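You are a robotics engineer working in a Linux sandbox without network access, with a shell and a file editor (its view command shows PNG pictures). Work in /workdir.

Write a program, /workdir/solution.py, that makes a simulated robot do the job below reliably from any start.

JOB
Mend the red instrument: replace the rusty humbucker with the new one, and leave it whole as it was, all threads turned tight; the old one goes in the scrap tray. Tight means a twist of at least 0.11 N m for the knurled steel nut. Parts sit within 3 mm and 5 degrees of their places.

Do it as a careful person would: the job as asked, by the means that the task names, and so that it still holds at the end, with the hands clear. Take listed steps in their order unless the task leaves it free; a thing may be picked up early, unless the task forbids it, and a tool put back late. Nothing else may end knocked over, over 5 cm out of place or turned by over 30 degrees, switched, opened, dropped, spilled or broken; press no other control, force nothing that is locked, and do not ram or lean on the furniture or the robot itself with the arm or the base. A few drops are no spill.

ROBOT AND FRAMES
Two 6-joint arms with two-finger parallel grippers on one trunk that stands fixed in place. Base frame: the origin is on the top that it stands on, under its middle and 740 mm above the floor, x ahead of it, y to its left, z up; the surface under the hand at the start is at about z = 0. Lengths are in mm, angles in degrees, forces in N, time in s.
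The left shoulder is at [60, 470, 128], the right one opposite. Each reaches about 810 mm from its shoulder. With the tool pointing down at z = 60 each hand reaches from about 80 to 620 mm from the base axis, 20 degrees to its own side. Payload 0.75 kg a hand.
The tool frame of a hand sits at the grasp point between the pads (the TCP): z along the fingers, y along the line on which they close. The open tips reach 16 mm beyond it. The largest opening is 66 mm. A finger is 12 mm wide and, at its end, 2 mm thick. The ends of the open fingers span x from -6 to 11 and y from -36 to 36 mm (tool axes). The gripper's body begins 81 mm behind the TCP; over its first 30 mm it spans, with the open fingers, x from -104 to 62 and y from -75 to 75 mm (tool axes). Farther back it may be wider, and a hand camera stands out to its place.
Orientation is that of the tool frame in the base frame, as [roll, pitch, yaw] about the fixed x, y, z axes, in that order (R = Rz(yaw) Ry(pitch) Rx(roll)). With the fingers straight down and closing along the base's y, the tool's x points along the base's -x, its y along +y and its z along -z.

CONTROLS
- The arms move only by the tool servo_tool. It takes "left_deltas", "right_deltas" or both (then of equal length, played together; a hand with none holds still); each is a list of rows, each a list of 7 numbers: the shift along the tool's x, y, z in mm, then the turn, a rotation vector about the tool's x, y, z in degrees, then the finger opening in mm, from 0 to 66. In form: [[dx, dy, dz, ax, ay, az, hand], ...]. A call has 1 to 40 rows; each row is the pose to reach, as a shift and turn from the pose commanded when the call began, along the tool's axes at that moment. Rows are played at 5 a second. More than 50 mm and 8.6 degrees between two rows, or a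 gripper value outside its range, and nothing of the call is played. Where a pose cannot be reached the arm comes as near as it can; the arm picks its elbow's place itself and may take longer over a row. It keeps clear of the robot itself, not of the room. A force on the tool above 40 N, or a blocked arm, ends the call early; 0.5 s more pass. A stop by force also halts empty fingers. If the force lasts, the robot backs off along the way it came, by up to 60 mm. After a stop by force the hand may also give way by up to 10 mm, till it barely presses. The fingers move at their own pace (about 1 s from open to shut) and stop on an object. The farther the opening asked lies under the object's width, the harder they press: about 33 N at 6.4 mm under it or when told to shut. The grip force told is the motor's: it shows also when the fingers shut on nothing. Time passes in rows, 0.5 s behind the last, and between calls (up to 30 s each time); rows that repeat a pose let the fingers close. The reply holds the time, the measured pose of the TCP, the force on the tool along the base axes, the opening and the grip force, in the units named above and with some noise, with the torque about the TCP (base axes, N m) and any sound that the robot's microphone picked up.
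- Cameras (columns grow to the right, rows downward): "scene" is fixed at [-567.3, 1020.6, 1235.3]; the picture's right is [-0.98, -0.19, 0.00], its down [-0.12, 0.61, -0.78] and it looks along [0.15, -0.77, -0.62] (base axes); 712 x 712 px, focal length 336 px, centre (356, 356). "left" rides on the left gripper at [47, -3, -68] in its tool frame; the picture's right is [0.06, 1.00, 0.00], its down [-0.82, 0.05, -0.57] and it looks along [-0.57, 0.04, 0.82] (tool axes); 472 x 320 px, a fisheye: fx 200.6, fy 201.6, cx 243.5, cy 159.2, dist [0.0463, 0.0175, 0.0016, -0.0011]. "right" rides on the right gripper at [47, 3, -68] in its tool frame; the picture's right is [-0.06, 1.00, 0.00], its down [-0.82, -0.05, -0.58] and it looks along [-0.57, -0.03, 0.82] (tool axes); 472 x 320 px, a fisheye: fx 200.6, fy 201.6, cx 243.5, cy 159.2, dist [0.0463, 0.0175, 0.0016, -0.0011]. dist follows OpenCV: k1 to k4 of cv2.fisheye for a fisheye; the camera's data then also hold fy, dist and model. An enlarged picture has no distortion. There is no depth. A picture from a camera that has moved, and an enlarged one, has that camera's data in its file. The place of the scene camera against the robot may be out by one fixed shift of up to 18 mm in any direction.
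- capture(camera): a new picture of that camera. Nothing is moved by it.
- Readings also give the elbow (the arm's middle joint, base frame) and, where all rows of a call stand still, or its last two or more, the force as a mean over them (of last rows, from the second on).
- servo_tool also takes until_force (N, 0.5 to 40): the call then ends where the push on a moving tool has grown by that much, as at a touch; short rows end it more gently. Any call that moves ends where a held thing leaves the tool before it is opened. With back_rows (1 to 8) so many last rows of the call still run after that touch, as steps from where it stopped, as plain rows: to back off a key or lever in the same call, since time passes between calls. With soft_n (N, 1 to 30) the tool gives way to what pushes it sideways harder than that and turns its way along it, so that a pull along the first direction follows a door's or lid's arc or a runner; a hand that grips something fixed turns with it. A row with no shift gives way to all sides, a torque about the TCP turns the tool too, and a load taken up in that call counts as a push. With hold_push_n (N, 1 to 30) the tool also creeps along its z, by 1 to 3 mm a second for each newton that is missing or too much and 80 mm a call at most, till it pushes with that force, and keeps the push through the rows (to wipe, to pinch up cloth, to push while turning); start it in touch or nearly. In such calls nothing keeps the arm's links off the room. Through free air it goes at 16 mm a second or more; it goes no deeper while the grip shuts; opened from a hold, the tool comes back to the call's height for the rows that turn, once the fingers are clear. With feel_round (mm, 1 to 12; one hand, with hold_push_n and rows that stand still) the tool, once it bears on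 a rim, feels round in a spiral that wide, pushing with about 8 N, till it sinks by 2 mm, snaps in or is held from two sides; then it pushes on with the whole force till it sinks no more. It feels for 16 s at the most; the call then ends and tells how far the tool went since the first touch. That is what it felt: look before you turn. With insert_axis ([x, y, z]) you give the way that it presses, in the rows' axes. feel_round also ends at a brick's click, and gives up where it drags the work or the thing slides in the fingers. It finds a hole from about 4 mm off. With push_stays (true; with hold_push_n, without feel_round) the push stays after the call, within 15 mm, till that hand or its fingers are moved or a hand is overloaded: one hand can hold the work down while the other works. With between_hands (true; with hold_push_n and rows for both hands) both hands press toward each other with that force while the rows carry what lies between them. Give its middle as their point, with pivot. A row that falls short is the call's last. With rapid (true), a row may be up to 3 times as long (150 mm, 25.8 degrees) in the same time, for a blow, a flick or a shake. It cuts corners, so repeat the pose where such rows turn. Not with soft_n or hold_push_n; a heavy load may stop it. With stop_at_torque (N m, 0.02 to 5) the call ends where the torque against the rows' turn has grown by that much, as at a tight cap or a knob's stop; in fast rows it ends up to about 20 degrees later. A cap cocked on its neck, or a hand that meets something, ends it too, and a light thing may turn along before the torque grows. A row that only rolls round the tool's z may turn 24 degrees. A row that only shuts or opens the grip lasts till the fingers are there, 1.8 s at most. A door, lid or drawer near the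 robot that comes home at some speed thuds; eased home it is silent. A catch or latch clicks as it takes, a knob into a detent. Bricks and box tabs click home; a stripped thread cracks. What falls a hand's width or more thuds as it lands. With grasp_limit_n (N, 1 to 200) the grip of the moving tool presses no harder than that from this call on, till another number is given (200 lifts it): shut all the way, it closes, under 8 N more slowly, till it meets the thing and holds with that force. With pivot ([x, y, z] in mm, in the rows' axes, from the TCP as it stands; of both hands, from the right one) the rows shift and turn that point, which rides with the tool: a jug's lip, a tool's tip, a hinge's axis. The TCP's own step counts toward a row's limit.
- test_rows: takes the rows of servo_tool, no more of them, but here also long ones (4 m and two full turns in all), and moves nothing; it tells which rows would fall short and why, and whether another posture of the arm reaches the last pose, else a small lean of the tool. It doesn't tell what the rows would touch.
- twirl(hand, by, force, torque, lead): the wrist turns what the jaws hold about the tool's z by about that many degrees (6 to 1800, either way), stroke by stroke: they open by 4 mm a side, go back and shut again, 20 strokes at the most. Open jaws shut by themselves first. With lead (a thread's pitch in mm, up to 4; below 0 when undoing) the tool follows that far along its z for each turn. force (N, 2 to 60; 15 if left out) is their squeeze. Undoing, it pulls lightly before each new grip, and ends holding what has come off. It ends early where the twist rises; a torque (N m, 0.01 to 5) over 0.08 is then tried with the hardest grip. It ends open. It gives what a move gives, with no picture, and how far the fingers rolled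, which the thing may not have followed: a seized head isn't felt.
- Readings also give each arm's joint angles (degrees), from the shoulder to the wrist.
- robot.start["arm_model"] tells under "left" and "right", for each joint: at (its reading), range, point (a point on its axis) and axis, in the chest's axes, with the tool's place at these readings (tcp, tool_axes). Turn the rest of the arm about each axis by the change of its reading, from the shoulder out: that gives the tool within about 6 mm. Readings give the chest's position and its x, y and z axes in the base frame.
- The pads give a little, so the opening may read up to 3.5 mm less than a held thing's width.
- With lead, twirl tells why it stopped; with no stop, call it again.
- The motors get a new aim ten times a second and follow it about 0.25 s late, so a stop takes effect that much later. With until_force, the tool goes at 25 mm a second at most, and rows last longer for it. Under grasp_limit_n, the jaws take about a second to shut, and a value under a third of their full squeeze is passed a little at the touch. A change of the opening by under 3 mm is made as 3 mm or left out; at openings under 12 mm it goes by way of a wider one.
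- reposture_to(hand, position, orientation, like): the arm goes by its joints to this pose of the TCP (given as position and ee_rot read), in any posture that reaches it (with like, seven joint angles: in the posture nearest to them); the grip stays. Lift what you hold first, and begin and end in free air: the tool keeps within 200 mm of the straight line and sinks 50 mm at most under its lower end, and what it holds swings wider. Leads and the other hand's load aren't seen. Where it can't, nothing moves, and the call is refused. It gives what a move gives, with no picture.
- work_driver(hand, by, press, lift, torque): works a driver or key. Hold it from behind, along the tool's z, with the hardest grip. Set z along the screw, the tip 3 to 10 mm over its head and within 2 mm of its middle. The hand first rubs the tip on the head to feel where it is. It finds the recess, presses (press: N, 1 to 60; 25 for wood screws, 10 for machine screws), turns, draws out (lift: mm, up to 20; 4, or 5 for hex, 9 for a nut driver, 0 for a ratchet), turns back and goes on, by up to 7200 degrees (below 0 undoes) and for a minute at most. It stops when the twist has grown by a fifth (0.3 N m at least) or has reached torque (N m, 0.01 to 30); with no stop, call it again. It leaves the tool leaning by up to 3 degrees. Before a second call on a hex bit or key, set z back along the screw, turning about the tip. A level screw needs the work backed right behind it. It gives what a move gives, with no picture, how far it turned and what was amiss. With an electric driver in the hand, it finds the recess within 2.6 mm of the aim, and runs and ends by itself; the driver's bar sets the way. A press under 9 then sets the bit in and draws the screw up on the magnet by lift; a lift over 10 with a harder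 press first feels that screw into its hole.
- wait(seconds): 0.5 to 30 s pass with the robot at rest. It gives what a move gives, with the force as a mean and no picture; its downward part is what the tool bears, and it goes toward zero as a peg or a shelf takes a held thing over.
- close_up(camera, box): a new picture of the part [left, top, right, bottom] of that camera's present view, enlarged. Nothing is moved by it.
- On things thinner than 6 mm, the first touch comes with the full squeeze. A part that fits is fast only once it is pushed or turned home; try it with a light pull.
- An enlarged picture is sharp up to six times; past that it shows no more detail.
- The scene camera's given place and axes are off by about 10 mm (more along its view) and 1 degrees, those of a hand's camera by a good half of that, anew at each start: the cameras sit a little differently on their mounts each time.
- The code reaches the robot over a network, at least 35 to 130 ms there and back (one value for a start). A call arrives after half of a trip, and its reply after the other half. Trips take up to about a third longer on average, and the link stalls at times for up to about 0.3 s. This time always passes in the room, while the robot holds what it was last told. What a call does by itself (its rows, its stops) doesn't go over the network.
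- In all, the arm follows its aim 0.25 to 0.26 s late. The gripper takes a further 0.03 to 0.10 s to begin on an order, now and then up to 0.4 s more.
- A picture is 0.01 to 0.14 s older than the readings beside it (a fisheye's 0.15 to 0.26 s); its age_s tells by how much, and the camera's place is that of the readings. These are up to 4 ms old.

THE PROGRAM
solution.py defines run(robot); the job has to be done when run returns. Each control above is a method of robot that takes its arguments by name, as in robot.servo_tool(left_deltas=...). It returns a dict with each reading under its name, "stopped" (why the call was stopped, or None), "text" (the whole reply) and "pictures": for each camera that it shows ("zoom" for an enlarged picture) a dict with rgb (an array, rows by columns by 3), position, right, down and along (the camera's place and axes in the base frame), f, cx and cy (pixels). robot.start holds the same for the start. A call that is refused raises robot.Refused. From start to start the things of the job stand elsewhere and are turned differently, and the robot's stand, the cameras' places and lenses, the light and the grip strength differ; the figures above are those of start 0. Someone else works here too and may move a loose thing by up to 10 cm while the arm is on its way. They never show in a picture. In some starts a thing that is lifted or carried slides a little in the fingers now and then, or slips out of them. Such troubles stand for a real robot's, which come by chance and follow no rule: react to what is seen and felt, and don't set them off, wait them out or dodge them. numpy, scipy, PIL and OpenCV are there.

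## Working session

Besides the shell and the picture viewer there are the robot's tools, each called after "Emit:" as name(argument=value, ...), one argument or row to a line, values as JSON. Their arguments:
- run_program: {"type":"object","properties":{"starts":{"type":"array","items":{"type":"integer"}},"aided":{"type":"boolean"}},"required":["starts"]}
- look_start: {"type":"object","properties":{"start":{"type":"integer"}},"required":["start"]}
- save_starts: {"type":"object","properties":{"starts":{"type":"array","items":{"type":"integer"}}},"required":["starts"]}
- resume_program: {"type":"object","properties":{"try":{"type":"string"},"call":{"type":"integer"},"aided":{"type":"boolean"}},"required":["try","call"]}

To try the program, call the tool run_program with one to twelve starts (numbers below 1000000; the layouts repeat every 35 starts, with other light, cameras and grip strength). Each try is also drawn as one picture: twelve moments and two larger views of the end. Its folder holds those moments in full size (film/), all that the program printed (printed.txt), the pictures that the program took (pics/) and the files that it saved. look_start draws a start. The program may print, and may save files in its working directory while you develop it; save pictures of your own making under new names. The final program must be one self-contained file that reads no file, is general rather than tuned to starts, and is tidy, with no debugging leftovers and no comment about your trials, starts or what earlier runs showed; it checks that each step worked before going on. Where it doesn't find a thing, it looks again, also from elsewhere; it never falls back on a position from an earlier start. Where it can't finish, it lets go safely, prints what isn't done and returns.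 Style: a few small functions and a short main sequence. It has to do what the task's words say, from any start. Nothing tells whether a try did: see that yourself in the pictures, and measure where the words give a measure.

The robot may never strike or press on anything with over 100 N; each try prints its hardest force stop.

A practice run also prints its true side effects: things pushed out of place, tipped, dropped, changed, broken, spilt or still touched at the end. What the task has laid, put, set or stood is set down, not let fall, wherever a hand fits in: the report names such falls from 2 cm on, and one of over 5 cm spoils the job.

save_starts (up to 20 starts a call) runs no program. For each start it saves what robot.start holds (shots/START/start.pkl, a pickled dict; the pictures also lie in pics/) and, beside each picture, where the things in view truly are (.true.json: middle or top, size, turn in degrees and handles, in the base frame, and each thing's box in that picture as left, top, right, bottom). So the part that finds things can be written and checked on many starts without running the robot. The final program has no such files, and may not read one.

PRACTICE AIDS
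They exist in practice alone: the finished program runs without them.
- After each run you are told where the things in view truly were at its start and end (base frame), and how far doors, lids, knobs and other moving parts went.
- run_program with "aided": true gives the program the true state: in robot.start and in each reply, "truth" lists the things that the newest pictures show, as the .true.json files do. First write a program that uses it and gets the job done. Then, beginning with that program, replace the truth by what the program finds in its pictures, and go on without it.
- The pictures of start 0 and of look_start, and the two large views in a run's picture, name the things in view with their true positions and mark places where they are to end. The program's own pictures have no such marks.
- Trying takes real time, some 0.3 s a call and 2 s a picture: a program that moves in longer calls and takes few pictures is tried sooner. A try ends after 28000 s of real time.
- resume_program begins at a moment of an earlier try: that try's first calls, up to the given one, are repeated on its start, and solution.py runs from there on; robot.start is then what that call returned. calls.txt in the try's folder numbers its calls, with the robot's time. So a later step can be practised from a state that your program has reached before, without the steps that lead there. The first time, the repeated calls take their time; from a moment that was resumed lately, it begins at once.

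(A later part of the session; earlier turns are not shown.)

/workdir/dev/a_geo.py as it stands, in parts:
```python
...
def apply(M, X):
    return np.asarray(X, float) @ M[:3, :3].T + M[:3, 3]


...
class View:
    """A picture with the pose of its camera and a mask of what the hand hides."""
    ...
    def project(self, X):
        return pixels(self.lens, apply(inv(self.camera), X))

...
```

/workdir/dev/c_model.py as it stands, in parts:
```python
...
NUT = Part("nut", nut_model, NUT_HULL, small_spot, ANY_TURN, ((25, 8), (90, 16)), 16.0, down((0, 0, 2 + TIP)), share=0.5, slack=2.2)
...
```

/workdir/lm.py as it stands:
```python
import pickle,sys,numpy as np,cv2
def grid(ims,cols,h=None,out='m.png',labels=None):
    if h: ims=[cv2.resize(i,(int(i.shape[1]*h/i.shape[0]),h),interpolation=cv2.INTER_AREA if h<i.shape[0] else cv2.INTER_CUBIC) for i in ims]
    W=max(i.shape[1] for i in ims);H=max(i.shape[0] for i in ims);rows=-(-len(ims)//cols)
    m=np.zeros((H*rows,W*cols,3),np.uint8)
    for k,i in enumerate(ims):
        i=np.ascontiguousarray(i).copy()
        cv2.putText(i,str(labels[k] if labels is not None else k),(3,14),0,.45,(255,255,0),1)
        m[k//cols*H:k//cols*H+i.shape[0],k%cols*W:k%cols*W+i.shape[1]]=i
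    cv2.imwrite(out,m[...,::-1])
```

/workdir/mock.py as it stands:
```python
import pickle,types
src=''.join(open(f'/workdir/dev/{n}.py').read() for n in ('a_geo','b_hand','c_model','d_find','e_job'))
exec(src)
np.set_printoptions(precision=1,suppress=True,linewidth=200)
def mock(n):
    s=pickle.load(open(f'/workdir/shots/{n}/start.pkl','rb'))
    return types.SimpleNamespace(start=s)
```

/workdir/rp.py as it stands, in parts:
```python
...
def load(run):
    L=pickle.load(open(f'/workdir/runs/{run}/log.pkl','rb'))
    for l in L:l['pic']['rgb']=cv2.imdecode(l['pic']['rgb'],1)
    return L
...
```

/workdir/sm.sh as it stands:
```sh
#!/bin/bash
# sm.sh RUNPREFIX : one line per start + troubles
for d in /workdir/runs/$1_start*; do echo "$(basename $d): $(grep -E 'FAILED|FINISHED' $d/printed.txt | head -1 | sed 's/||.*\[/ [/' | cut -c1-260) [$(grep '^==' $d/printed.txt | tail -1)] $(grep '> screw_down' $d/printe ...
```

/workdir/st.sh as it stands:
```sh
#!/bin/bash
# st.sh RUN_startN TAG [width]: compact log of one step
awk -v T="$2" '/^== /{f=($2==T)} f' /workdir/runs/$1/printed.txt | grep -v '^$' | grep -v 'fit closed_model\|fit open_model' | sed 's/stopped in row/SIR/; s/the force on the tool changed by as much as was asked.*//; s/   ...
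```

Emit:
run_program(
  starts=[101,102,103,104,105,106,107,108],
  aided=true,
)

```text
start 101: the program ran to its end; ended at 1772 s after 1448 calls; force stops 0; side effects: none; picture: runs/051_start101/film.png
truly, at the start (base frame, mm): new humbucker middle [137.0, -188.0, 14.0], turned 26.0 degrees; scratch plate middle [349.0, -33.0, 58.0], turned -90.0 degrees; knurled steel nut middle [277.0, 15.0, 56.0], turned -90.0 degrees; knurled steel nut middle [270.0, -35.0, 56.0], turned -90.0 degrees; knurled steel nut middle [266.0, -83.0, 56.0], turned -90.0 degrees; dome knob middle [277.0, 15.0, 71.0], turned -90.0 degrees; dome knob middle [270.0, -35.0, 71.0], turned -90.0 degrees; rusty humbucker middle [366.0, -63.0, 50.0], turned -90.0 degrees; scrap tray top [287.0, -438.0, 4.0], turned 53.0 degrees; bass tuner middle [201.0, 505.0, 28.0], turned -94.0 degrees; bass tuner middle [204.0, 390.0, 28.0], turned -88.0 degrees; bass neck middle [415.0, 516.0, 13.0], turned -90.0 degrees; scrap tray middle [287.0, -438.0, 15.0], turned 53.0 degrees; bass tuner middle [204.0, 620.0, 28.0], turned -87.0 degrees; bass tuner middle [202.0, 275.0, 28.0], turned -92.0 degrees; leaflet middle [608.0, -117.0, 133.0], turned -85.0 degrees
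truly, at the end (base frame, mm): new humbucker middle [366.0, -63.0, 50.0], turned 90.0 degrees; scratch plate middle [349.0, -34.0, 58.0], turned -90.0 degrees; knurled steel nut middle [277.0, 15.0, 56.0], turned 175.0 degrees; knurled steel nut middle [270.0, -35.0, 56.0], turned -135.0 degrees; knurled steel nut middle [266.0, -83.0, 56.0], turned 179.0 degrees; dome knob middle [277.0, 15.0, 71.0], turned -83.0 degrees; dome knob middle [270.0, -35.0, 71.0], turned -99.0 degrees; rusty humbucker middle [280.0, -431.0, 18.0], turned 144.0 degrees; scrap tray top [287.0, -438.0, 4.0], turned 53.0 degrees; bass tuner middle [202.0, 275.0, 28.0], turned -92.0 degrees; scrap tray middle [287.0, -438.0, 15.0], turned 53.0 degrees; bass tuner middle [204.0, 390.0, 28.0], turned -88.0 degrees; bass neck middle [415.0, 516.0, 13.0], turned -90.0 degrees; bass tuner middle [201.0, 505.0, 28.0], turned -94.0 degrees; leaflet middle [608.0, -117.0, 133.0], turned -85.0 degrees; bass tuner middle [204.0, 620.0, 28.0], turned -87.0 degrees

start 102: the program ran to its end; ended at 1826 s after 1434 calls; force stops 0; side effects: none; picture: runs/051_start102/film.png
truly, at the start (base frame, mm): new humbucker middle [168.0, -298.0, 14.0], turned -105.0 degrees; scratch plate middle [349.0, 17.0, 58.0], turned -90.0 degrees; knurled steel nut middle [266.0, -33.0, 56.0], turned -90.0 degrees; dome knob middle [277.0, 65.0, 71.0], turned -90.0 degrees; dome knob middle [270.0, 15.0, 71.0], turned -90.0 degrees; rusty humbucker middle [366.0, -13.0, 50.0], turned -90.0 degrees; scrap tray top [412.0, -388.0, 4.0], turned -86.0 degrees; scrap tray middle [412.0, -388.0, 15.0], turned -86.0 degrees; folded teal t-shirt middle [324.0, -648.0, 31.0], turned -89.0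 degrees; leaflet middle [597.0, -81.0, 133.0], turned -89.0 degrees; folded teal t-shirt middle [327.0, -644.0, 10.0], turned -91.0 degrees; bass tuner middle [202.0, 325.0, 28.0], turned -92.0 degrees
truly, at the end (base frame, mm): new humbucker middle [366.0, -13.0, 50.0], turned -90.0 degrees; scratch plate middle [349.0, 17.0, 58.0], turned -90.0 degrees; knurled steel nut middle [277.0, 65.0, 56.0], turned -116.0 degrees; knurled steel nut middle [266.0, -33.0, 56.0], turned -22.0 degrees; knurled steel nut middle [270.0, 15.0, 56.0], turned -147.0 degrees; dome knob middle [277.0, 65.0, 71.0], turned -83.0 degrees; dome knob middle [270.0, 15.0, 71.0], turned -153.0 degrees; rusty humbucker middle [401.0, -387.0, 18.0], turned -176.0 degrees; scrap tray top [412.0, -388.0, 4.0], turned -86.0 degrees; bass tuner middle [202.0, 325.0, 28.0], turned -92.0 degrees; scrap tray middle [412.0, -388.0, 15.0], turned -86.0 degrees; bass tuner middle [204.0, 440.0, 28.0], turned -88.0 degrees; bass neck middle [415.0, 566.0, 13.0], turned -90.0 degrees; leaflet middle [597.0, -81.0, 133.0], turned -89.0 degrees; bass tuner middle [201.0, 555.0, 28.0], turned -94.0 degrees; folded teal t-shirt middle [324.0, -648.0, 31.0], turned -89.0 degrees

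start 103: the program ran to its end; ended at 2098 s after 1735 calls; force stops 0; side effects: none; picture: runs/051_start103/film.png
truly, at the start (base frame, mm): new humbucker middle [181.0, -46.0, 14.0], turned -38.0 degrees; scratch plate middle [349.0, 17.0, 58.0], turned -90.0 degrees; knurled steel nut middle [277.0, 65.0, 56.0], turned -90.0 degrees; knurled steel nut middle [270.0, 15.0, 56.0], turned -90.0 degrees; knurled steel nut middle [266.0, -33.0, 56.0], turned -90.0 degrees; dome knob middle [277.0, 65.0, 71.0], turned -90.0 degrees; dome knob middle [270.0, 15.0, 71.0], turned -90.0 degrees; rusty humbucker middle [366.0, -13.0, 50.0], turned -90.0 degrees; scrap tray top [275.0, -337.0, 4.0], turned -103.0 degrees; scrap tray middle [275.0, -337.0, 15.0], turned -103.0 degrees; leaflet middle [603.0, -131.0, 133.0], turned -89.0 degrees; bass tuner middle [202.0, 325.0, 28.0], turned -92.0 degrees; folded teal t-shirt middle [324.0, -648.0, 31.0], turned -89.0 degrees; folded teal t-shirt middle [327.0, -644.0, 10.0], turned -91.0 degrees
truly, at the end (base frame, mm): new humbucker middle [366.0, -13.0, 50.0], turned -90.0 degrees; scratch plate middle [350.0, 16.0, 58.0], turned -90.0 degrees; knurled steel nut middle [277.0, 65.0, 56.0], turned -120.0 degrees; knurled steel nut middle [270.0, 15.0, 56.0], turned -105.0 degrees; knurled steel nut middle [266.0, -33.0, 56.0], turned 9.0 degrees; dome knob middle [277.0, 65.0, 71.0], turned -93.0 degrees; dome knob middle [270.0, 15.0, 71.0], turned -131.0 degrees; rusty humbucker middle [265.0, -336.0, 18.0], turned 166.0 degrees; scrap tray top [275.0, -337.0, 4.0], turned -103.0 degrees; scrap tray middle [275.0, -337.0, 15.0], turned -103.0 degrees; bass tuner middle [202.0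, 325.0, 28.0], turned -92.0 degrees; bass tuner middle [204.0, 440.0, 28.0], turned -88.0 degrees; leaflet middle [603.0, -131.0, 133.0], turned -89.0 degrees; bass neck middle [415.0, 566.0, 13.0], turned -90.0 degrees; bass tuner middle [201.0, 555.0, 28.0], turned -94.0 degrees; folded teal t-shirt middle [324.0, -648.0, 31.0], turned -89.0 degrees

start 104: the program ran to its end; ended at 1977 s after 1582 calls; force stops 0; side effects: none; picture: runs/051_start104/film.png
truly, at the start (base frame, mm): new humbucker middle [227.0, -301.0, 14.0], turned 134.0 degrees; scratch plate middle [349.0, 17.0, 58.0], turned -90.0 degrees; knurled steel nut middle [277.0, 65.0, 56.0], turned -90.0 degrees; knurled steel nut middle [270.0, 15.0, 56.0], turned -90.0 degrees; knurled steel nut middle [266.0, -33.0, 56.0], turned -90.0 degrees; dome knob middle [277.0, 65.0, 71.0], turned -90.0 degrees; dome knob middle [270.0, 15.0, 71.0], turned -90.0 degrees; rusty humbucker middle [366.0, -13.0, 50.0], turned -90.0 degrees; scrap tray top [410.0, -328.0, 4.0], turned -97.0 degrees; scrap tray middle [410.0, -328.0, 15.0], turned -97.0 degrees; leaflet middle [616.0, -139.0, 133.0], turned -87.0 degrees; bass tuner middle [202.0, 325.0, 28.0], turned -92.0 degrees
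truly, at the end (base frame, mm): new humbucker middle [365.0, -13.0, 50.0], turned 90.0 degrees; scratch plate middle [349.0, 16.0, 58.0], turned -90.0 degrees; knurled steel nut middle [277.0, 65.0, 56.0], turned -115.0 degrees; knurled steel nut middle [270.0, 15.0, 56.0], turned -97.0 degrees; knurled steel nut middle [266.0, -33.0, 56.0], turned -87.0 degrees; dome knob middle [277.0, 65.0, 71.0], turned 102.0 degrees; dome knob middle [270.0, 15.0, 71.0], turned -167.0 degrees; rusty humbucker middle [398.0, -330.0, 18.0], turned 173.0 degrees; scrap tray top [410.0, -328.0, 4.0], turned -97.0 degrees; scrap tray middle [410.0, -328.0, 15.0], turned -97.0 degrees; bass tuner middle [202.0, 325.0, 28.0], turned -92.0 degrees; bass tuner middle [204.0, 440.0, 28.0], turned -88.0 degrees; bass neck middle [415.0, 566.0, 13.0], turned -90.0 degrees; leaflet middle [616.0, -139.0, 133.0], turned -87.0 degrees; bass tuner middle [201.0, 555.0, 28.0], turned -94.0 degrees; folded teal t-shirt middle [324.0, -648.0, 31.0], turned -89.0 degrees

start 105: the program ran to its end; ended at 6224 s after 4723 calls; force stops 0; side effects: plate nut is still touched; picture: runs/051_start105/film.png
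truly, at the start (base frame, mm): new humbucker middle [169.0, -265.0, 14.0], turned 145.0 degrees; scratch plate middle [349.0, 17.0, 58.0], turned -90.0 degrees; knurled steel nut middle [277.0, 65.0, 56.0], turned -90.0 degrees; knurled steel nut middle [270.0, 15.0, 56.0], turned -90.0 degrees; knurled steel nut middle [266.0, -33.0, 56.0], turned -90.0 degrees; dome knob middle [277.0, 65.0, 71.0], turned -90.0 degrees; dome knob middle [270.0, 15.0, 71.0], turned -90.0 degrees; rusty humbucker middle [366.0, -13.0, 50.0], turned -90.0 degrees; scrap tray top [319.0, -349.0, 4.0], turned -81.0 degrees; scrap tray middle [319.0, -349.0, 15.0], turned -81.0 degrees; leaflet middle [616.0, -102.0, 133.0], turned -93.0 degrees; bass tuner middle [202.0, 325.0, 28.0], turned -92.0 degrees; folded teal t-shirt middle [324.0, -648.0, 31.0], turned -89.0 degrees; folded teal t-shirt middle [327.0, -644.0, 10.0], turned -91.0 degrees
truly, at the end (base frame, mm): new humbucker middle [366.0, -13.0, 50.0], turned 90.0 degrees; scratch plate middle [349.0, 17.0, 58.0], turned -91.0 degrees; knurled steel nut middle [277.0, 67.0, 86.0], turned 60.0 degrees; knurled steel nut middle [277.0, 65.0, 57.0], turned -82.0 degrees; knurled steel nut middle [170.0, 162.0, 4.0], turned 95.0 degrees; dome knob middle [250.0, 177.0, 9.0], turned -70.0 degrees; dome knob middle [220.0, 144.0, 9.0], turned -89.0 degrees; rusty humbucker middle [310.0, -352.0, 18.0], turned -170.0 degrees; scrap tray top [319.0, -349.0, 4.0], turned -81.0 degrees; scrap tray middle [319.0, -349.0, 15.0], turned -81.0 degrees; bass tuner middle [202.0, 325.0, 28.0], turned -92.0 degrees; leaflet middle [616.0, -102.0, 133.0], turned -93.0 degrees; bass tuner middle [204.0, 440.0, 28.0], turned -88.0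 degrees; folded teal t-shirt middle [324.0, -648.0, 31.0], turned -89.0 degrees; folded teal t-shirt middle [327.0, -644.0, 10.0], turned -91.0 degrees

start 106: the program ran to its end; ended at 2014 s after 1604 calls; force stops 0; side effects: none; picture: runs/051_start106/film.png
truly, at the start (base frame, mm): new humbucker middle [253.0, -275.0, 14.0], turned 87.0 degrees; scratch plate middle [349.0, 17.0, 58.0], turned -90.0 degrees; knurled steel nut middle [277.0, 65.0, 56.0], turned -90.0 degrees; knurled steel nut middle [270.0, 15.0, 56.0], turned -90.0 degrees; knurled steel nut middle [266.0, -33.0, 56.0], turned -90.0 degrees; dome knob middle [277.0, 65.0, 71.0], turned -90.0 degrees; dome knob middle [270.0, 15.0, 71.0], turned -90.0 degrees; rusty humbucker middle [366.0, -13.0, 50.0], turned -90.0 degrees; scrap tray top [519.0, -424.0, 4.0], turned -85.0 degrees; leaflet middle [623.0, -112.0, 133.0], turned -92.0 degrees; scrap tray middle [519.0, -424.0, 15.0], turned -85.0 degrees; bass tuner middle [202.0, 325.0, 28.0], turned -92.0 degrees
truly, at the end (base frame, mm): new humbucker middle [366.0, -12.0, 50.0], turned 90.0 degrees; scratch plate middle [348.0, 17.0, 58.0], turned -90.0 degrees; knurled steel nut middle [277.0, 65.0, 56.0], turned -122.0 degrees; knurled steel nut middle [270.0, 15.0, 56.0], turned -35.0 degrees; knurled steel nut middle [266.0, -33.0, 56.0], turned -99.0 degrees; dome knob middle [277.0, 65.0, 71.0], turned 21.0 degrees; dome knob middle [270.0, 15.0, 71.0], turned -84.0 degrees; rusty humbucker middle [511.0, -428.0, 18.0], turned -175.0 degrees; scrap tray top [519.0, -424.0, 4.0], turned -85.0 degrees; bass tuner middle [202.0, 325.0, 28.0], turned -92.0 degrees; bass tuner middle [204.0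, 440.0, 28.0], turned -88.0 degrees; scrap tray middle [519.0, -424.0, 15.0], turned -85.0 degrees; bass neck middle [415.0, 566.0, 13.0], turned -90.0 degrees; bass tuner middle [201.0, 555.0, 28.0], turned -94.0 degrees; leaflet middle [623.0, -112.0, 133.0], turned -92.0 degrees; folded teal t-shirt middle [324.0, -648.0, 31.0], turned -89.0 degrees

start 107: the program ran to its end; ended at 4847 s after 3896 calls; force stops 0; side effects: none; picture: runs/051_start107/film.png
truly, at the start (base frame, mm): new humbucker middle [267.0, -391.0, 14.0], turned -76.0 degrees; scratch plate middle [349.0, 17.0, 58.0], turned -90.0 degrees; knurled steel nut middle [277.0, 65.0, 56.0], turned -90.0 degrees; knurled steel nut middle [270.0, 15.0, 56.0], turned -90.0 degrees; knurled steel nut middle [266.0, -33.0, 56.0], turned -90.0 degrees; dome knob middle [277.0, 65.0, 71.0], turned -90.0 degrees; dome knob middle [270.0, 15.0, 71.0], turned -90.0 degrees; rusty humbucker middle [366.0, -13.0, 50.0], turned -90.0 degrees; scrap tray top [433.0, -359.0, 4.0], turned -101.0 degrees; scrap tray middle [433.0, -359.0, 15.0], turned -101.0 degrees; bass tuner middle [202.0, 325.0, 28.0], turned -92.0 degrees; leaflet middle [630.0, -209.0, 133.0], turned -90.0 degrees
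truly, at the end (base frame, mm):

start 108: the program did not end by itself; ended at 3906 s after 3061 calls; force stops 0; side effects: none; picture: runs/051_start108/film.png
truly, at the start (base frame, mm): new humbucker middle [237.0, -276.0, 14.0], turned 84.0 degrees; scratch plate middle [349.0, 17.0, 58.0], turned -90.0 degrees; knurled steel nut middle [277.0, 65.0, 56.0], turned -90.0 degrees; knurled steel nut middle [270.0, 15.0, 56.0], turned -90.0 degrees; knurled steel nut middle [266.0, -33.0, 56.0], turned -90.0 degrees; dome knob middle [277.0, 65.0, 71.0], turned -90.0 degrees; dome knob middle [270.0, 15.0, 71.0], turned -90.0 degrees; rusty humbucker middle [366.0, -13.0, 50.0], turned -90.0 degrees; scrap tray top [376.0, -360.0, 4.0], turned -89.0 degrees; scrap tray middle [376.0, -360.0, 15.0], turned -89.0 degrees; leaflet middle [620.0, -173.0, 133.0], turned -87.0 degrees; bass tuner middle [202.0, 325.0, 28.0], turned -92.0 degrees
truly, at the end (base frame, mm): new humbucker middle [365.0, -12.0, 50.0], turned 90.0 degrees; scratch plate middle [349.0, 18.0, 58.0], turned -90.0 degrees; knurled steel nut middle [223.0, -346.0, 4.0], turned -165.0 degrees; dome knob middle [247.0, 181.0, 9.0], turned -90.0 degrees; dome knob middle [230.0, 135.0, 9.0], turned -92.0 degrees; rusty humbucker middle [363.0, -361.0, 18.0], turned 180.0 degrees; scrap tray top [376.0, -360.0, 4.0], turned -89.0 degrees; bass tuner middle [202.0, 325.0, 28.0], turned -92.0 degrees; leaflet middle [620.0, -173.0, 133.0], turned -87.0 degrees; scrap tray middle [376.0, -360.0, 15.0], turned -89.0 degrees; bass tuner middle [204.0, 440.0, 28.0], turned -88.0 degrees; bass neck middle [415.0, 566.0, 13.0], turned -90.0 degrees; bass tuner middle [201.0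, 555.0, 28.0], turned -94.0 degrees
.81] [-2.66  0.19 -0.  ]
   fit nut_model #[1856] share 0.22 ev -2.4 d [-4.65 -0.51  0.97] [-8.57 -3.45 -2.38]
   fit nut_model #[1856] share 0.22 ev -2.4 d [-7.07  1.99  1.19] [-1.4  -1.39  2.88]
   fit nut_model #[1856] share 0.57 ev 1.0 d [-13.33   3.49  -0.83] [ -6.33 -15.27  21.15]
   fit nut_model #[1856] share 0.33 ev -1.0 d [-3.61 -3.55 -5.87] [ -0.08 -16.23  -0.51]
   fit nut_model #[1856] share 0.31 ev -1.4 d [-5.75 -0.45  1.75] [  4.25 -11.95  -8.26]
   fit nut_model #[1856] share 0.30 ev -1.6 d [-2.03  1.09  1.47] [ 3.   -2.17  8.7 ]
   fit nut_model #[1856] share 0.25 ev -2.1 d [-1.76  2.51  0.05] [ 2.01 -0.01 -6.97]
   fit nut_model #[1856] share 0.11 ev -2.7 d [0.2  4.66 5.28] [-3.67  4.79 -0.3 ]
   fit nut_model #[1856] share 0.21 ev -2.5 d [-10.17  -0.58  -6.79] [-1.5   2.95 -0.38]
   fit nut_model #[1856] share 0.14 ev -3.3 d [-3.74  0.1  -0.52] [ 1.95 -4.11  0.34]
   fit nut_model #[1856] share 0.10 ev -3.6 d [-4.43  0.45  1.51] [ 5.31 -2.39 -0.75]
   fit nut_model #[1856] share 0.22 ev -2.4 d [7.88 0.62 2.75] [ 2.89  9.37 -0.81]
   fit nut_model #[1856] share 0.19 ev -2.7 d [4.28 4.41 3.97] [ 3.78 -0.25 -0.05]
   fit nut_model #[1856] share 0.21 ev -2.5 d [-2.28  2.15 -1.69] [-0.71  4.27 -0.  ]
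   fit nut_model #[1856] share 0.19 ev -2.7 d [-4.29 -2.92  0.74] [ 5.22 -0.87 -0.68]
  r travel [ 400.  -150.4  200. ] miss [ 0.7 -0.6 -0.4] [ 0.  -0.2 -0.2] gap 66.0 c3057 
  r travel [ 400.  -150.4  200. ] miss [ 0.2 -0.2  1.2] [-0.1 -0.   0. ] gap 66.0 c3058 
   fit closed_model #[1857, 1858] share 0.96 ev 13.8 d [2.86 2.45 2.83] [-0.6   1.09  0.33]
 > fix True [-3.54 -4.26 -0.78  2.43  0.79 -3.48]
   fit nut_model #[1859] share 0.21 ev -2.5 d [1.62 1.1  0.14] [-1.13  3.28 -0.02]
   fit nut_model #[1859] share 0.23 ev -2.3 d [ 2.95  2.28 -4.02] [-9.74  5.36  4.5 ]
   fit nut_model #[1859] share 0.57 ev 1.0 d [-3.06 -0.91 -3.67] [-25.08  19.74  14.73]
   fit nut_model #[1859] share 0.57 ev 1.0 d [-3.22 -0.8  -3.58] [-10.54  14.46   4.33]
   fit nut_model #[1859] share 0.57 ev 1.0 d [-2.93 -1.3  -3.67] [ 2.22 21.2  -8.19]
   fit nut_model #[1859] share 0.20 ev -2.6 d [ 7.49 -9.27 10.44] [-3.11  0.87 -0.17]
   fit nut_model #[1859] share 0.15 ev -3.1 d [5.99 1.39 9.83] [-7.79 -0.46 -1.61]
   fit nut_model #[1859] share 0.21 ev -2.5 d [  5.34 -11.42  11.07] [ 1.26 -9.77 -1.19]
   fit nut_model #[1859] share 0.12 ev -3.4 d [3.91 0.82 1.48] [-0.34  1.31  0.4 ]
   fit nut_model #[1859] share 0.14 ev -3.2 d [-13.2   13.02  -5.99] [-5.86 -0.09 -5.36]
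```

```bash
cd /workdir; ./sm.sh 051 | cut -c1-135 | awk '/^051/{n=0} n++<26'; tail -c 600 runs/051_start108/printed.txt; tail -3 runs/051_start108/calls.txt | cut -c1-200
```

```text
051_start101: FINISHED [== clear call 1440] 0.175 0.205 0.200  2 snaps 
 pull0 DROPPED knob at [271. 41. 136.] c 104
 pull0 found [276.6 13.2 64. -0.2 0.6] mid [277. 13. 73.] true [([277, 15, 72], -82, 0, [63, 81])]
 undo0 DROPPED nut at [215. 86. 103.] c 257
 undo0 found [213.4 86.7 1.2 -1.7 2.6] mid [213. 87. 5.] true [([214, 88, 4], -75, 0, [0, 8])]
 undo1 DROPPED nut at [292. 115. 90.] c 372
 undo1 found [291.7 113.9 2.7 7.1 0.8] mid [292. 114. 7.] true [([293, 114, 4], -73, 0, [0, 8])]
 nut0 DROPPED nut at [275. 12. 131.] c 646
 nut0 found [275.6 14. 58.1 1.2 2. ] mid [276. 14. 62.] true [([277, 15, 61], -69, 0, [57, 65])]
 nut0  left hand met something on its way
 nut0 found [276.2 14.7 57.9 2.3 1.8] mid [276. 15. 62.] true [([277, 15, 61], -129, 0, [57, 65])]
 nut1 DROPPED nut at [282. 66. 143.] c 913
 nut1 found [291.8 116. 2.7 -0.3 1.5] mid [292. 116. 7.] true [([294, 116, 4], -54, 0, [0, 8])]
 knob1 DROPPED knob at [192. 134. 82.] c 1366
 knob1 found [193.4 135.1 2.3 2.1 0.9] mid [193. 135. 11.] true [([196, 135, 9], -93, 0, [0, 18])]
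051_start102: FINISHED [== clear call 1431] 0.210 0.185 0.215  2 snaps 
 pull0 DROPPED knob at [243. 177. 50.] c 110
 pull0 found [243. 177.2 0.8 0.4 1.1] mid [243. 177. 10.] true [([245, 177, 9], -91, 0, [0, 18])]
 pull1 DROPPED knob at [196. 173. 106.] c 165
 pull1 found [201.5 232.7 11.7 -21. 89.5] mid [203. 224. 12.] true [([207, 224, 10], -170, 90, [-4, 24])]
 pull1 found [197.5 172.2 3.2 -1.3 1.1] mid [197. 172. 12.] true [([200, 175, 9], -170, 0, [0, 18])]
 undo2 DROPPED nut at [227. 112. 139.] c 495
 undo2 found [295. 155.4 4.6 13.6 4.8] mid [295. 156. 9.] true [([293, 168, 4], -82, 0, [0, 8])]
 lift DROPPED scratch plate at [430. 4. 82.] c 593
 refit DROPPED scratch plate at [403. 136. 133.] c 709
 refit found [322.5 191.2 -34.3 3.1 14.8] mid [308. 206. 24.] true [([310, 203, 31], -87, 15, [-2, 64])]
 nut0 DROPPED nut at [268. 76. 136.] c 797
 nut0 found [240.4 137.8 1.5 -0.9 0.9] mid [240. 138. 5.] true [([242, 136, 4], -128, 0, [0, 8])]
 nut1  nut is not where it was
 nut1 found [199.5 49.8 10.6 -6.6 2.6] mid [199. 50. 15.] true [([194, 62, 4], -121, 0, [0, 8])]
 knob1  knob is not where it was
 knob1 found [125.8 197.5 -0.3 -0.2 0.6] mid [126. 197. 9.] true [([128, 196, 9], 178, 0, [0, 18])]
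051_start103: FINISHED [== clear call 1727] 0.185 0.190 0.225  2 snaps 
 pull1 DROPPED knob at [228. 122. 142.] c 170
 pull1 found [228.3 72.5 11.5 -0.3 176.7] mid [228. 73. 3.] true [([222, 68, 9], -106, 180, [0, 18])]
 pull1  knob is not where it was set down
 pull1 found [359. 176.4 9.6 1.1 91.1] mid [350. 176. 9.] true [([345, 171, 10], -91, 89, [-3, 23])]
 pull1  knob is not where it was
 pull1 found [200.9 109.3 10.9 52. 88.7] mid [195. 102. 11.] true [([190, 97, 10], 144, 89, [-3, 23])]
 pull1  knob is not where it was set down
 pull1 found [ 203.6 171.9 11.8 -255.4 90.8] mid [206. 163. 12.] true [([201, 157, 10], -163, 89, [-3, 23])]
 pull1  knob is not where it was set down
 pull1 found [316.7 189.9 11.4 2.6 85.8] mid [326. 190. 12.] true [([322, 184, 10], -84, 89, [-3, 23])]
 pull1  fingers missed the knob
 pull1 Beginning the step again: the left hand does not get hold of the knob
 pull1  knob is not where it was set down
 pull1 found [211.6 131.7 1.4 48.8 4.3] mid [212. 132. 10.] true [([207, 126, 9], -138, 0, [0, 18])]
 undo2 DROPPED nut at [226. 148. 136.] c 737
 undo2 found [211.1 84.8 8.1 -11.6 89.6] mid [215. 84. 8.] true [([209, 78, 8], -101, 90, [-4, 20])]
 undo2  nut is not where it was set down
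 undo2 found [ 178.9 235.8 4.5 -269.8 6.1] mid [179. 236. 8.] true [([187, 240, 4], 35, 0, [0, 8])]
 lift DROPPED scratch plate at [437. 7. 128.] c 847
 lift found [371.7 -7.4 0. -0.5 0.3] mid [356. 22. 52.] true [([349, 16, 58], -91, 0, [50, 67])]
 nut0  nut is not where it was
 nut0 found [ 232.7 139. 1.1 -198.5 1.4] mid [233. 139. 5.] true [([228, 133, 4], -120, 0, [0, 8])]
 nut0 DROPPED nut at [229. 135. 61.] c 1129
 nut0 found [231.4 138.2 2. -17.5 1.6] mid [232. 138. 6.] true [([228, 131, 4], -127, 0, [0, 8])]
 nut1 DROPPED nut at [296. 154. 142.] c 1289
051_start104: FINISHED [== clear call 1574] 0.200 0.210 0.200  2 snaps 
 pull0 DROPPED knob at [265. 91. 138.] c 82
 pull0 found [ 268.1 98.1 68.6 -177.4 168.7] mid [268. 96. 60.] true [([275, 98, 60], 98, 168, [49, 71])]
 pull0  knob is not where it was set down
 pull0 found [247.6 174.2 -11.2 -0.8 93.7] mid [239. 174. -12.] true [([239, 187, 10], 89, 89, [-3, 23])]
 pull0  knob lies out of the left hand's reach
 pull0 found [252.7 172.5 22.7 -1.2 91.1] mid [244. 173. 23.] true [([239, 187, 10], 89, 89, [-3, 23])]
 pull0  knob is not where it was set down
 pull0 found [178.6 224.6 3.7 -47.7 4. ] mid [179. 225. 13.] true [([187, 233, 9], 108, 0, [0, 18])]
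 pull1 DROPPED knob at [279. 115. 136.] c 244
 pull1 found [ 302.5 41.4 66. -186.7 176.2] mid [302. 42. 57.] true [([307, 43, 62], 0, 180, [53, 71])]
 pull1  knob lies out of the left hand's reach
 pull1 found [172.4 100.8 9. -72.5 84.2] mid [171. 92. 10.] true [([175, 96, 10], 164, 89, [-3, 23])]
 pull1  knob is not where it was set down
 pull1 found [298.6 156.4 2. 6.1 7.6] mid [297. 156. 11.] true [([306, 157, 9], -153, 0, [0, 18])]
 lift DROPPED scratch plate at [418. 53. 134.] c 645
 lift found [317.4 -21.5 -2.2 -17.3 9.6] mid [315. 4. 54.] true [([341, 0, 78], -106, 8, [53, 102])]
 scrap DROPPED rusty humbucker at [377. -84. 129.] c 714
 scrap found [ 368. -39.9 50.3 -191.2 0.6] mid [368. -40. 63.] true [([372, -41, 64], -102, 0, [50, 77])]
 new DROPPED new humbucker at [ 299. -146. 134.] c 782
 new found [ 270.9 -201. 49.7 24.9 0.4] mid [ 271. -201. 63.] true [([271, -200, 64], 114, 0, [50, 77])]
 nut1 DROPPED nut at [181. 169. 108.] c 1042
 nut1 found [179.9 170.8 -0.5 17. 1.8] mid [180. 171. 4.] true [([193, 170, 4], -73, 0, [0, 8])]
 nut2 DROPPED nut at [241. 50. 135.] c 1203
 nut2 found [225.5 101.9 0.3 -0.8 1. ] mid [226. 102. 4.] true [([233, 103, 4], -73, 0, [0, 8])]
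 knob1 DROPPED knob at [272. 88. 139.] c 1503
051_start105: FAILED nut0 the left hand does not get hold of the nut  ['run', 'carry_out', 'do_up_nut', 'handle'] [== nut0 call 681] 0.
 pull0 DROPPED knob at [249. 168. 141.] c 111
 pull0 found [260.1 122.1 1.7 0.9 0.1] mid [260. 122. 11.] true [([257, 125, 9], -93, 0, [0, 18])]
 undo1 DROPPED nut at [269. 14. 108.] c 358
 undo1 found [256.4 22.2 52. -2.3 1.3] mid [257. 22. 56.] true [([255, 27, 57], -176, 180, [53, 61])]
 undo2 DROPPED nut at [264. -32. 121.] c 474
 undo2 found [251.9 -12.3 52. 1.8 1.8] mid [252. -12. 56.] true []
 nut0 DROPPED nut at [265. 82. 136.] c 698
 nut0 found [288.9 143.4 2.2 -3.3 1.3] mid [289. 143. 6.] true []
 nut0  nut lies out of the left hand's reach
 nut0 found [289.2 143.5 0.7 -0.2 1.6] mid [289. 143. 5.] true []
 nut0  nut took a twist of only 0.05 N m
 nut0 found [277.8 59.3 52.9 -5.5 1.8] mid [278. 59. 57.] true [([277, 65, 57], 67, 180, [53, 61])]
 nut0  nut took a twist of only 0.08 N m
 nut0 found [278.9 59. 52.4 -3.2 1.2] mid [279. 59. 56.] true [([277, 65, 57], 139, 180, [53, 61])]
 nut0  nut took a twist of only 0.04 N m
 nut0 found [224.4 194.3 -0.8 6.8 0.2] mid [224. 194. 3.] true [([219, 200, 4], 109, 180, [0, 8])]
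 nut0 > see_held False
 nut0  nut does not go into its place
 nut0 Beginning the step again: the left hand does not get hold of the nut
 nut0  nut has turned in the fingers
 nut0 > see_held False
      5  nut0  nut does not go into its place
 nut0 Beginning the step again: the left hand does not get hold of the nut
      2  nut0  nut does not go into its place
 nut0  nut has turned in the fingers
051_start106: FINISHED [== clear call 1596] 0.185 0.205 0.220  2 snaps 
 pull0 DROPPED knob at [247. 185. 64.] c 118
 pull0 found [242.1 181.7 11.5 0.7 86.6] mid [233. 182. 12.] true [([233, 179, 10], -90, 89, [0, 21])]
 pull0  knob is not where it was set down
 pull0 found [198. 116.8 13. 62.3 88. ] mid [194. 109. 13.] true [([192, 104, 10], -28, 89, [0, 21])]
 pull0  knob is not where it was set down
 pull0 found [253.5 187.7 3.9 2. 2.3] mid [254. 188. 13.] true [([256, 184, 9], -94, 0, [0, 18])]
 undo1 DROPPED nut at [274. 49. 132.] c 413
 undo1 found [262.5 43.9 51.8 1.9 2.1] mid [263. 44. 56.] true [([261, 39, 57], -56, 0, [53, 61])]
 undo2 DROPPED nut at [248. 50. 129.] c 519
 undo2 found [263.9 3.8 51.1 -1.2 1.9] mid [264. 4. 55.] true [([261, -1, 57], 82, 180, [53, 61])]
 undo2  fingers missed the nut
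 undo2 found [268.2 1.7 51.8 57.8 1.2] mid [268. 2. 56.] true [([267, -4, 57], 96, 180, [53, 61])]
 new DROPPED new humbucker at [ 228. -278. 143.] c 698
 new found [ 254.7 -287.2 -0.7 -22.1 0.8] mid [ 255. -287. 12.] true [([250, -293, 14], 67, 0, [0, 27])]
 refit DROPPED scratch plate at [424. 31. 128.] c 794
 refit found [363.2 109.4 -12.7 2.2 27.9] mid [357. 159. 24.] true [([357, 157, 28], -88, 29, [-36, 92])]
 nut0 DROPPED nut at [259. 96. 136.] c 918
 nut0 found [231.6 135.7 5.5 -10.1 48.1] mid [233. 133. 8.] true [([231, 129, 9], -76, 47, [-2, 20])]
 nut1  nut is not where it was
 nut1 found [394.1 154.3 -1.2 -0.5 0.8] mid [394. 154. 3.] true [([392, 151, 4], -9, 0, [0, 8])]
 nut1 DROPPED nut at [357. 116. 143.] c 1146
 nut1 found [391. 157.9 -1.1 0.6 2.1] mid [391. 158. 3.] true [([390, 153, 4], 3, 0, [0, 8])]
 nut2 DROPPED nut at [214. 186. 140.] c 1301
 nut2 found [215.8 235.9 0.3 -3.1 0.7] mid [216. 236. 4.] true [([214, 231, 4], 145, 0, [0, 8])]
 knob1 DROPPED knob at [216. 145. 107.] c 1526
051_start107: FAILED nut1 the nut is nowhere to be seen  ['run', 'carry_out', 'do_up_nut', 'handle', 'g', 'search'] [== nut1 call 1264]
 pull1 DROPPED knob at [249. 90. 137.] c 134
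 pull1 found [137.6 71.9 14.8 -59.1 90.3] mid [142. 64. 15.] true [([137, 56, 10], 30, 90, [-4, 24])]
 pull1  knob is not where it was set down
      4  pull1  left hand fell short of its goal
 pull1 Beginning the step again: the left hand does not get hold of the knob
 pull1  knob is not where it was
 pull1 found [305.9 165.9 11.6 8.8 88.4] mid [315. 167. 12.] true [([311, 157, 10], 99, 90, [-4, 25])]
 pull1  knob is not where it was set down
 pull1 found [200.8 122.4 -0.2 49.9 1. ] mid [201. 123. 9.] true [([198, 114, 9], -3, 0, [0, 18])]
 undo0 DROPPED nut at [196. 182. 76.] c 390
 undo0 found [197.3 182.2 2. 5. 1.5] mid [197. 182. 6.] true [([196, 173, 4], -85, 0, [0, 8])]
 undo1 DROPPED nut at [290. 128. 133.] c 478
 undo1 found [245.2 87.2 58.9 -6.5 82.3] mid [249. 86. 59.] true [([326, 49, 54], -118, 180, [50, 58])]
 undo1  nut is not where it was
 undo1 found [254.2 83.7 61.1 -19.5 91.3] mid [250. 85. 61.] true [([326, 49, 54], -118, 180, [50, 58])]
 undo1  nut is not where it was
 undo1 found [328.3 58.7 50.7 -2.4 2.5] mid [328. 59. 55.] true [([326, 49, 54], -118, 180, [50, 58])]
 undo2 DROPPED nut at [224. 143. 136.] c 882
 undo2 found [229.6 96.1 0.6 5.3 0.7] mid [230. 96. 5.] true [([227, 87, 4], -137, 180, [0, 8])]
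 new  new humbucker is not where it was
 new found [ 252.7 -465.2 -3.2 18.7 0.9] mid [ 253. -465. 10.] true []
 nut1  nut is not on its post
 nut1 found [272.8 24.2 52.3 -1.6 1. ] mid [273. 24. 56.] true []
 nut1 found [ 273.3 24.8 52.2 -259.1 1.9] mid [273. 25. 56.] true []
 nut1  left hand met something on its way
051_start108:  [== nut1 call 1163] 0.200  0 snaps 
 undo0 DROPPED nut at [202. 171. 130.] c 195
 undo0 found [202.7 172.7 1.8 5.3 0.8] mid [203. 173. 6.] true [([196, 175, 4], -78, 0, [0, 8])]
 undo2 DROPPED nut at [254. 21. 127.] c 380
 undo2 found [205. -75.8 9.9 -6.8 91.7] mid [201. -75. 10.] true [([198, -78, 8], -98, 90, [-3, 19])]
 undo2 Beginning the step again: the left hand does not get hold of the nut
 undo2  nut is not where it was set down
 undo2 found [ 281.2 -342.3 9.9 -113.6 90.9] mid [ 280. -346. 10.] true [([282, -344, 8], 168, 90, [-3, 19])]
 undo2  right hand cannot reach [ 271. -347. 24.]
 undo2 found [ 277.5 -350.1 13.8 -105.6 94.2] mid [ 278. -346. 13.] true [([282, -344, 8], 168, 90, [-3, 19])]
 undo2  nut is not where it was set down
 undo2 found [ 233.2 -338.8 8.5 -268.3 90. ] mid [ 233. -343. 8.] true [([240, -343, 8], -177, 90, [-4, 20])]
 undo2  nut is not where it was set down
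 undo2 found [ 279.6 -381.3 1.5 -101. 0.7] mid [ 280. -381. 5.] true [([281, -378, 4], 6, 180, [0, 8])]
 lift DROPPED scratch plate at [417. 99. 135.] c 752
 lift found [369.4 93.3 -26.1 20.4 24.4] mid [355. 135. 18.] true [([354, 152, 37], -70, 22, [-20, 95])]
 scrap found [367.6 -16.9 35.9 -0.5 0.5] mid [368. -17. 49.] true [([365, -12, 50], -90, 0, [36, 63])]
 refit DROPPED scratch plate at [422. 47. 131.] c 931
 refit found [345.8 90.4 -8.8 -5.7 31. ] mid [348. 142. 26.] true [([345, 150, 30], -95, 32, [-39, 99])]
 nut1 DROPPED nut at [280. 64. 137.] c 1177
 nut1 found [ 357.9 20.8 48.7 -184.6 101.1] mid [358. 25. 48.] true [([277, 65, 56], -87, 0, [52, 60])]
 nut1  nut lies out of the left hand's reach
 nut1 found [236.1 48.7 8.8 -15.6 93.4] mid [240. 48. 9.] true [([277, 65, 56], -87, 0, [52, 60])]
 nut1  nut lies out of the left hand's reach
 nut1 found [244. 45.4 9.3 -15.6 86.7] mid [240. 46. 10.] true [([277, 65, 56], -87, 0, [52, 60])]
 nut1  nut lies out of the left hand's reach
fit nut_model #[1859] share 0.57 ev 1.0 d [-3.22 -0.8  -3.58] [-10.54  14.46   4.33]
   fit nut_model #[1859] share 0.57 ev 1.0 d [-2.93 -1.3  -3.67] [ 2.22 21.2  -8.19]
   fit nut_model #[1859] share 0.20 ev -2.6 d [ 7.49 -9.27 10.44] [-3.11  0.87 -0.17]
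   fit nut_model #[1859] share 0.15 ev -3.1 d [5.99 1.39 9.83] [-7.79 -0.46 -1.61]
   fit nut_model #[1859] share 0.21 ev -2.5 d [  5.34 -11.42  11.07] [ 1.26 -9.77 -1.19]
   fit nut_model #[1859] share 0.12 ev -3.4 d [3.91 0.82 1.48] [-0.34  1.31  0.4 ]
   fit nut_model #[1859] share 0.14 ev -3.2 d [-13.2   13.02  -5.99] [-5.86 -0.09 -5.36]
3059 3903.5 s close_up
3060 3903.7 s close_up
3061 3906.2 s close_up
```

```bash
cd /workdir; ls -la runs/051_start108 runs/051_start105 runs/051_start107| grep -v '^total\|^d' | awk '{print $5,$9}' | tr '\n' ' '; for s in 105 107 108; do grep -c close_up runs/051_start$s/calls.txt; done; free -g | head -2; df -h /workdir | tail -1; cat tr.py; ./st.sh 051_start105 nut0 130 | grep -v ' fit \|best ev\|> fix' | awk '/> search/{n++} n==2' | head -90 | tail -62
```

```text
  114177 calls.txt 2759153 check.pkl 1018389 film.png 374737234 log.pkl 1801405 moves.pkl 559770 printed.txt 78220 solution.py     91918 calls.txt 2997885 check.pkl 989118 film.png 669574459 log.pkl 1098940 moves.pkl 3730319 printed.txt 78220 solution.py     70967 calls.txt 1008745 film.png 4030388 printed.txt 78220 solution.py 1273
1794
1860
               total        used        free      shared  buff/cache   available
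Mem:               3           0           3           0           0           3
/dev/vda        252G   14G   68G  18% /
"""tr.py RUN NAME : the true track of things of that name, from the logged pictures"""
import sys,pickle
L=pickle.load(open(f'/workdir/runs/{sys.argv[1]}/log.pkl','rb'));last=None
for i,l in enumerate(L):
    T=l['truth'] or [];T=T['things'] if isinstance(T,dict) else T
    if len(sys.argv)>3 and l['tag'] not in sys.argv[3:]:continue
    r=[(t['centre'],t['yaw'],t.get('tilt'),t.get('foot_top_z')) for t in T if sys.argv[2] in t['name'] and 'centre' in t]
    if r and r!=last: print(i,l['tag'],l['call'],r);last=r
 > see_held True [-0.09 0.14 0.9 -0.2 -0.89 -0.15]
 l rise [221.2 196.9 136. ] miss [-1.4 -0.4 -0.1] [0.2 0.1 0.1] gap 16.0 c800 
 l travel [279. 59.9 136. ] miss [-2.2 -1.7 1. ] [-0.4 -0.3 -0.2] gap 16.0 c801 
 l travel [279. 59.9 117.9] miss [ 0. -0.6 4.7] [-0.3 -0.1 -0.1] gap 16.0 c802 
 > see_held True [-0.11 0.08 1.01 -0.07 -1.06 -0.64]
 l feel [279. 59.9 100. ] miss [-0.6 0.2 1.1] [ 0.3 -0.1 -0.2] gap 16.0 c806 
 > see_held True [-0.15 0.06 1.06 0.08 -1.1 -1.02]
 l home_in [278.9 60. 96.1] miss [-0.3 -0.5 2.1] [ 0.1 -0.1 0.1] gap 16.0 c810 
 l home_in [278.9 60. 96.1] miss [ 0.3 -2.1 2.2] [-0.3 -0.3 0.1] gap 16.0 c811 
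 l home_in [278.9 60. 96.1] miss [-1.3 -1. 0.2] [-0.1 0.2 0.1] gap 16.0 c812 
 l home_in [278.6 60.1 95.9] miss [-0.6 0.4 0.2] [ 0. 0.1 -0.4] gap 16.0 c813 
 > see_held True [-0.28 0.11 1.23 -0.32 -1.39 -1.98]
 l home_in [278.9 60. 89.2] miss [-0.1 -0.2 2.6] [ 0.1 0.1 -0. ] gap 16.0 c817 
 l home_in [279.2 60. 89.2] miss [ 0.1 -0.1 -0.8] [-0.1 -0.1 0.1] gap 16.0 c818 
 > see_held True [-0.1 0.06 0.64 0.11 -1.85 -1.46]
 l home_in [279.3 59.9 81.6] miss [-0.2 0.2 1.7] [ 0. -0.3 -0.3] gap 16.0 c820 
 > see_held True [-0.17 0.01 0.88 0.38 -1.65 -1.45]
 l feel [279.1 59.8 74.9] miss [-0.1 -0.1 3.6] [-0.3 -0.2 0. ] gap 16.0 c822 
 l press at [279.3 59.7 71.3] j6 62.9 F [-0.9, 1.0, 8.8] Tz 0.01 gap 16.0 c824 
 > see_held True [ 0.35 0.18 0.48 -0.39 0.2 -2.07]
 l grip at [279.4 59.8 71.3] j6 62.9 F [0.2, 0.6, 0.3] Tz -0.01 gap 28.1 c826 
 l home_in [278.4 60.5 74.8] miss [-1.3 -0.7 4. ] [-0.3 -0.4 -0.1] gap 28.1 c827 
 l home_in [278.4 60.5 74.8] miss [-0.6 -1.2 1.7] [-0.2 -0. -0.1] gap 28.1 c828 
 l home_in [278.4 60.4 74.8] miss [ 1. -0.9 1.6] [-0.2 -0. 0.1] gap 28.1 c829 
 l home_in [278. 60.2 74.8] miss [ 0.2 -0.8 0.3] [-0.2 -0.1 0. ] gap 28.1 c830 
 l roll at [278. 61. 74.8] j6 165.0 F [1.5, -2.4, 0.0] Tz 0.01 gap 28.1 c831 
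 l grip at [278.2 60.7 74.8] j6 165.1 F [0.1, -1.6, 0.2] Tz 0.01 gap 16.0 c832 
 l roll at [277.2 59.7 75.6] j6 -164.9 F [-1.9, 1.1, 0.6] Tz 0.0 gap 16.0 c833 
 l grip at [277.7 59.9 75.6] j6 -165.0 F [-1.7, 2.7, -0.4] Tz 0.06 gap 28.1 c834 
 l roll at [277.7 59.5 75.8] j6 164.8 F [1.8, -3.0, 1.9] Tz 0.01 gap 28.1 c835 
 l home_in [278.4 60.5 74. ] miss [ 0.5 0.8 -0.9] [ 0. 0. -0.1] gap 28.1 c836 
 l grip at [277.7 59.8 74.6] j6 164.8 F [-0.7, 1.2, 1.1] Tz -0.01 gap 16.0 c837 
 l roll at [276.9 59.4 74.5] j6 -164.6 F [0.9, -2.0, 0.9] Tz -0.03 gap 16.0 c838 
 l grip at [277.1 59.6 74.5] j6 -164.7 F [-0.1, -1.6, 0.6] Tz 0.01 gap 27.9 c839 
 l roll at [276.8 59.6 74.3] j6 164.3 F [-1.3, 2.2, -0.1] Tz 0.0 gap 27.9 c840 
 l home_in [278.6 60.8 73.9] miss [0.2 0.1 0.3] [-0.1 -0. -0.2] gap 27.9 c841 
 l home_in [278.4 60.5 73.2] miss [-1.2 -0.1 -0.3] [-0.1 0.3 0.2] gap 27.9 c842 
 l home_in [278.7 60.3 73.2] miss [-0.3 0.1 -0.1] [0. 0.1 0.1] gap 27.9 c843 
 l grip at [278.1 59.7 73.3] j6 163.0 F [0.0, -2.2, 3.2] Tz 0.03 gap 15.8 c844 
 l roll at [277.6 59.2 73.4] j6 -164.7 F [0.8, -2.2, 2.5] Tz 0.01 gap 16.0 c845 
 l grip at [277.7 59.3 73.3] j6 -164.8 F [0.8, -1.9, 0.8] Tz 0.01 gap 27.9 c846 
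 l roll at [277.6 59.3 73.1] j6 164.4 F [-1.3, 2.0, -0.8] Tz -0.03 gap 27.9 c847 
 l home_in [278.4 60.5 72.4] miss [ 1. -1.2 1.6] [-0.1 -0.3 -0.3] gap 27.9 c848 
 l home_in [278.1 60.3 72.4] miss [ 0.2 -0.3 -0.7] [-0.2 -0. -0.1] gap 27.9 c849 
 l grip at [277.8 60.5 73.3] j6 165.2 F [-1.5, 1.4, 0.3] Tz 0.01 gap 16.2 c850 
 l roll at [277. 59.5 73.5] j6 -164.5 F [-0.9, 0.4, 1.6] Tz 0.02 gap 16.0 c851 
 l grip at [277.2 59.6 73.4] j6 -164.7 F [-1.3, 1.1, 0.5] Tz 0.03 gap 28.1 c852 
 l roll at [277.5 59.2 73.3] j6 164.5 F [-2.0, 1.7, -0.9] Tz -0.05 gap 28.1 c853 
 l home_in [278.4 60.5 71.6] miss [-0.3 1.1 -1. ] [0.1 0.2 0.4] gap 28.1 c854 
 l home_in [278.3 60.4 71.6] miss [ 0.3 -0.6 1.2] [ 0. -0. 0.2] gap 28.1 c855 
 l grip at [277.5 61.1 70.3] j6 164.0 F [1.4, -2.0, 3.1] Tz 0.03 gap 16.0 c856 
 l roll at [277. 60.7 70.2] j6 -165.0 F [-1.0, 0.1, -0.1] Tz 0.0 gap 16.0 c857 
 l grip at [278.1 60.8 70.1] j6 -165.2 F [1.0, -0.3, 0.7] Tz 0.06 gap 28.1 c858 
 l roll at [278.1 60.8 70. ] j6 164.9 F [0.9, -2.4, 1.7] Tz 0.04 gap 28.1 c859 
 l grip at [276.9 60.3 69.8] j6 165.1 F [-1.0, 0.7, -0.6] Tz 0.03 gap 16.0 c860 
 l roll at [277. 60.5 69.9] j6 153.2 F [-0.4, 1.1, 0.0] Tz -0.01 gap 16.0 c861 
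 l roll at [277.2 60.5 69.9] j6 141.5 F [-0.3, 0.6, -0.1] Tz 0.03 gap 16.0 c862 
 l roll at [277.3 60.3 69.9] j6 129.7 F [0.1, -0.6, -0.5] Tz 0.05 gap 16.0 c863 
 l roll at [277.7 60.2 70. ] j6 118.0 F [-1.5, 3.9, -0.2] Tz 0.05 gap 16.0 c864 
 l roll at [277.8 60.2 70. ] j6 106.3 F [0.7, 0.1, -0.3] Tz 0.06 gap 16.0 c865 
 l roll at [277.9 60.1 70.1] j6 94.9 F [1.0, -2.2, -0.2] Tz 0.04 gap 16.0 c866 
 l roll at [277.9 59.8 70.1] j6 83.4 F [-0.4, 1.3, 1.5] Tz 0.02 gap 16.0 c867 
```

```bash
cd /workdir; python3 - <<'E'
exec(open('/workdir/rp.py').read().split("if __name__")[0])
from lm import grid
def things(l):
    T=l['truth'] or [];return T['things'] if isinstance(T,dict) else T
ims=[];lab=[]
for run in ('051_start105','051_start106','051_start107'):
    L=pickle.load(open(f'/workdir/runs/{run}/log.pkl','rb'))
    for want in (180,0):
        R=[]
        for i,l in enumerate(L):
            if len(l['fits'])!=1 or l['fits'][0]['name']!='nut_model' or l['fits'][0]['share']<.7 or l['gap']<20:continue
            M=l['fits'][0]['M']
            for t in things(l):
                if 'nut' in t['name'] and norm(t['centre'][:2]-M[:2,3])<12 and abs(t['tilt']-want)<5 and t['centre'][2]<10:R.append(i)
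        for i in R[:1]+R[-1:]:
            l=L[i];l['pic']['rgb']=cv2.imdecode(l['pic']['rgb'],1);v=View(l['pic'],l['fits'][0]['camera']);uv=v.project(apply(l['fits'][0]['M'],NUT.hull))
            r=int(np.ptp(uv,axis=0).max()*.6);u0=((uv.min(0)+uv.max(0))/2-r).astype(int).clip(0,472-2*r)
            ims.append(cv2.resize(l['pic']['rgb'][u0[1]:u0[1]+2*r,u0[0]:u0[0]+2*r],(300,300),interpolation=cv2.INTER_CUBIC));lab.append(f'{run[-3:]} {i} t{want}')
grid(ims,4,300,labels=lab)
E
```

```text
Traceback (most recent call last):
  File "<stdin>", line 16, in <module>
cv2.error: OpenCV(4.12.0) /io/opencv/modules/imgcodecs/src/loadsave.cpp:1268: error: (-215:Assertion failed) buf.checkVector(1, CV_8U) > 0 in function 'imdecode_'
```

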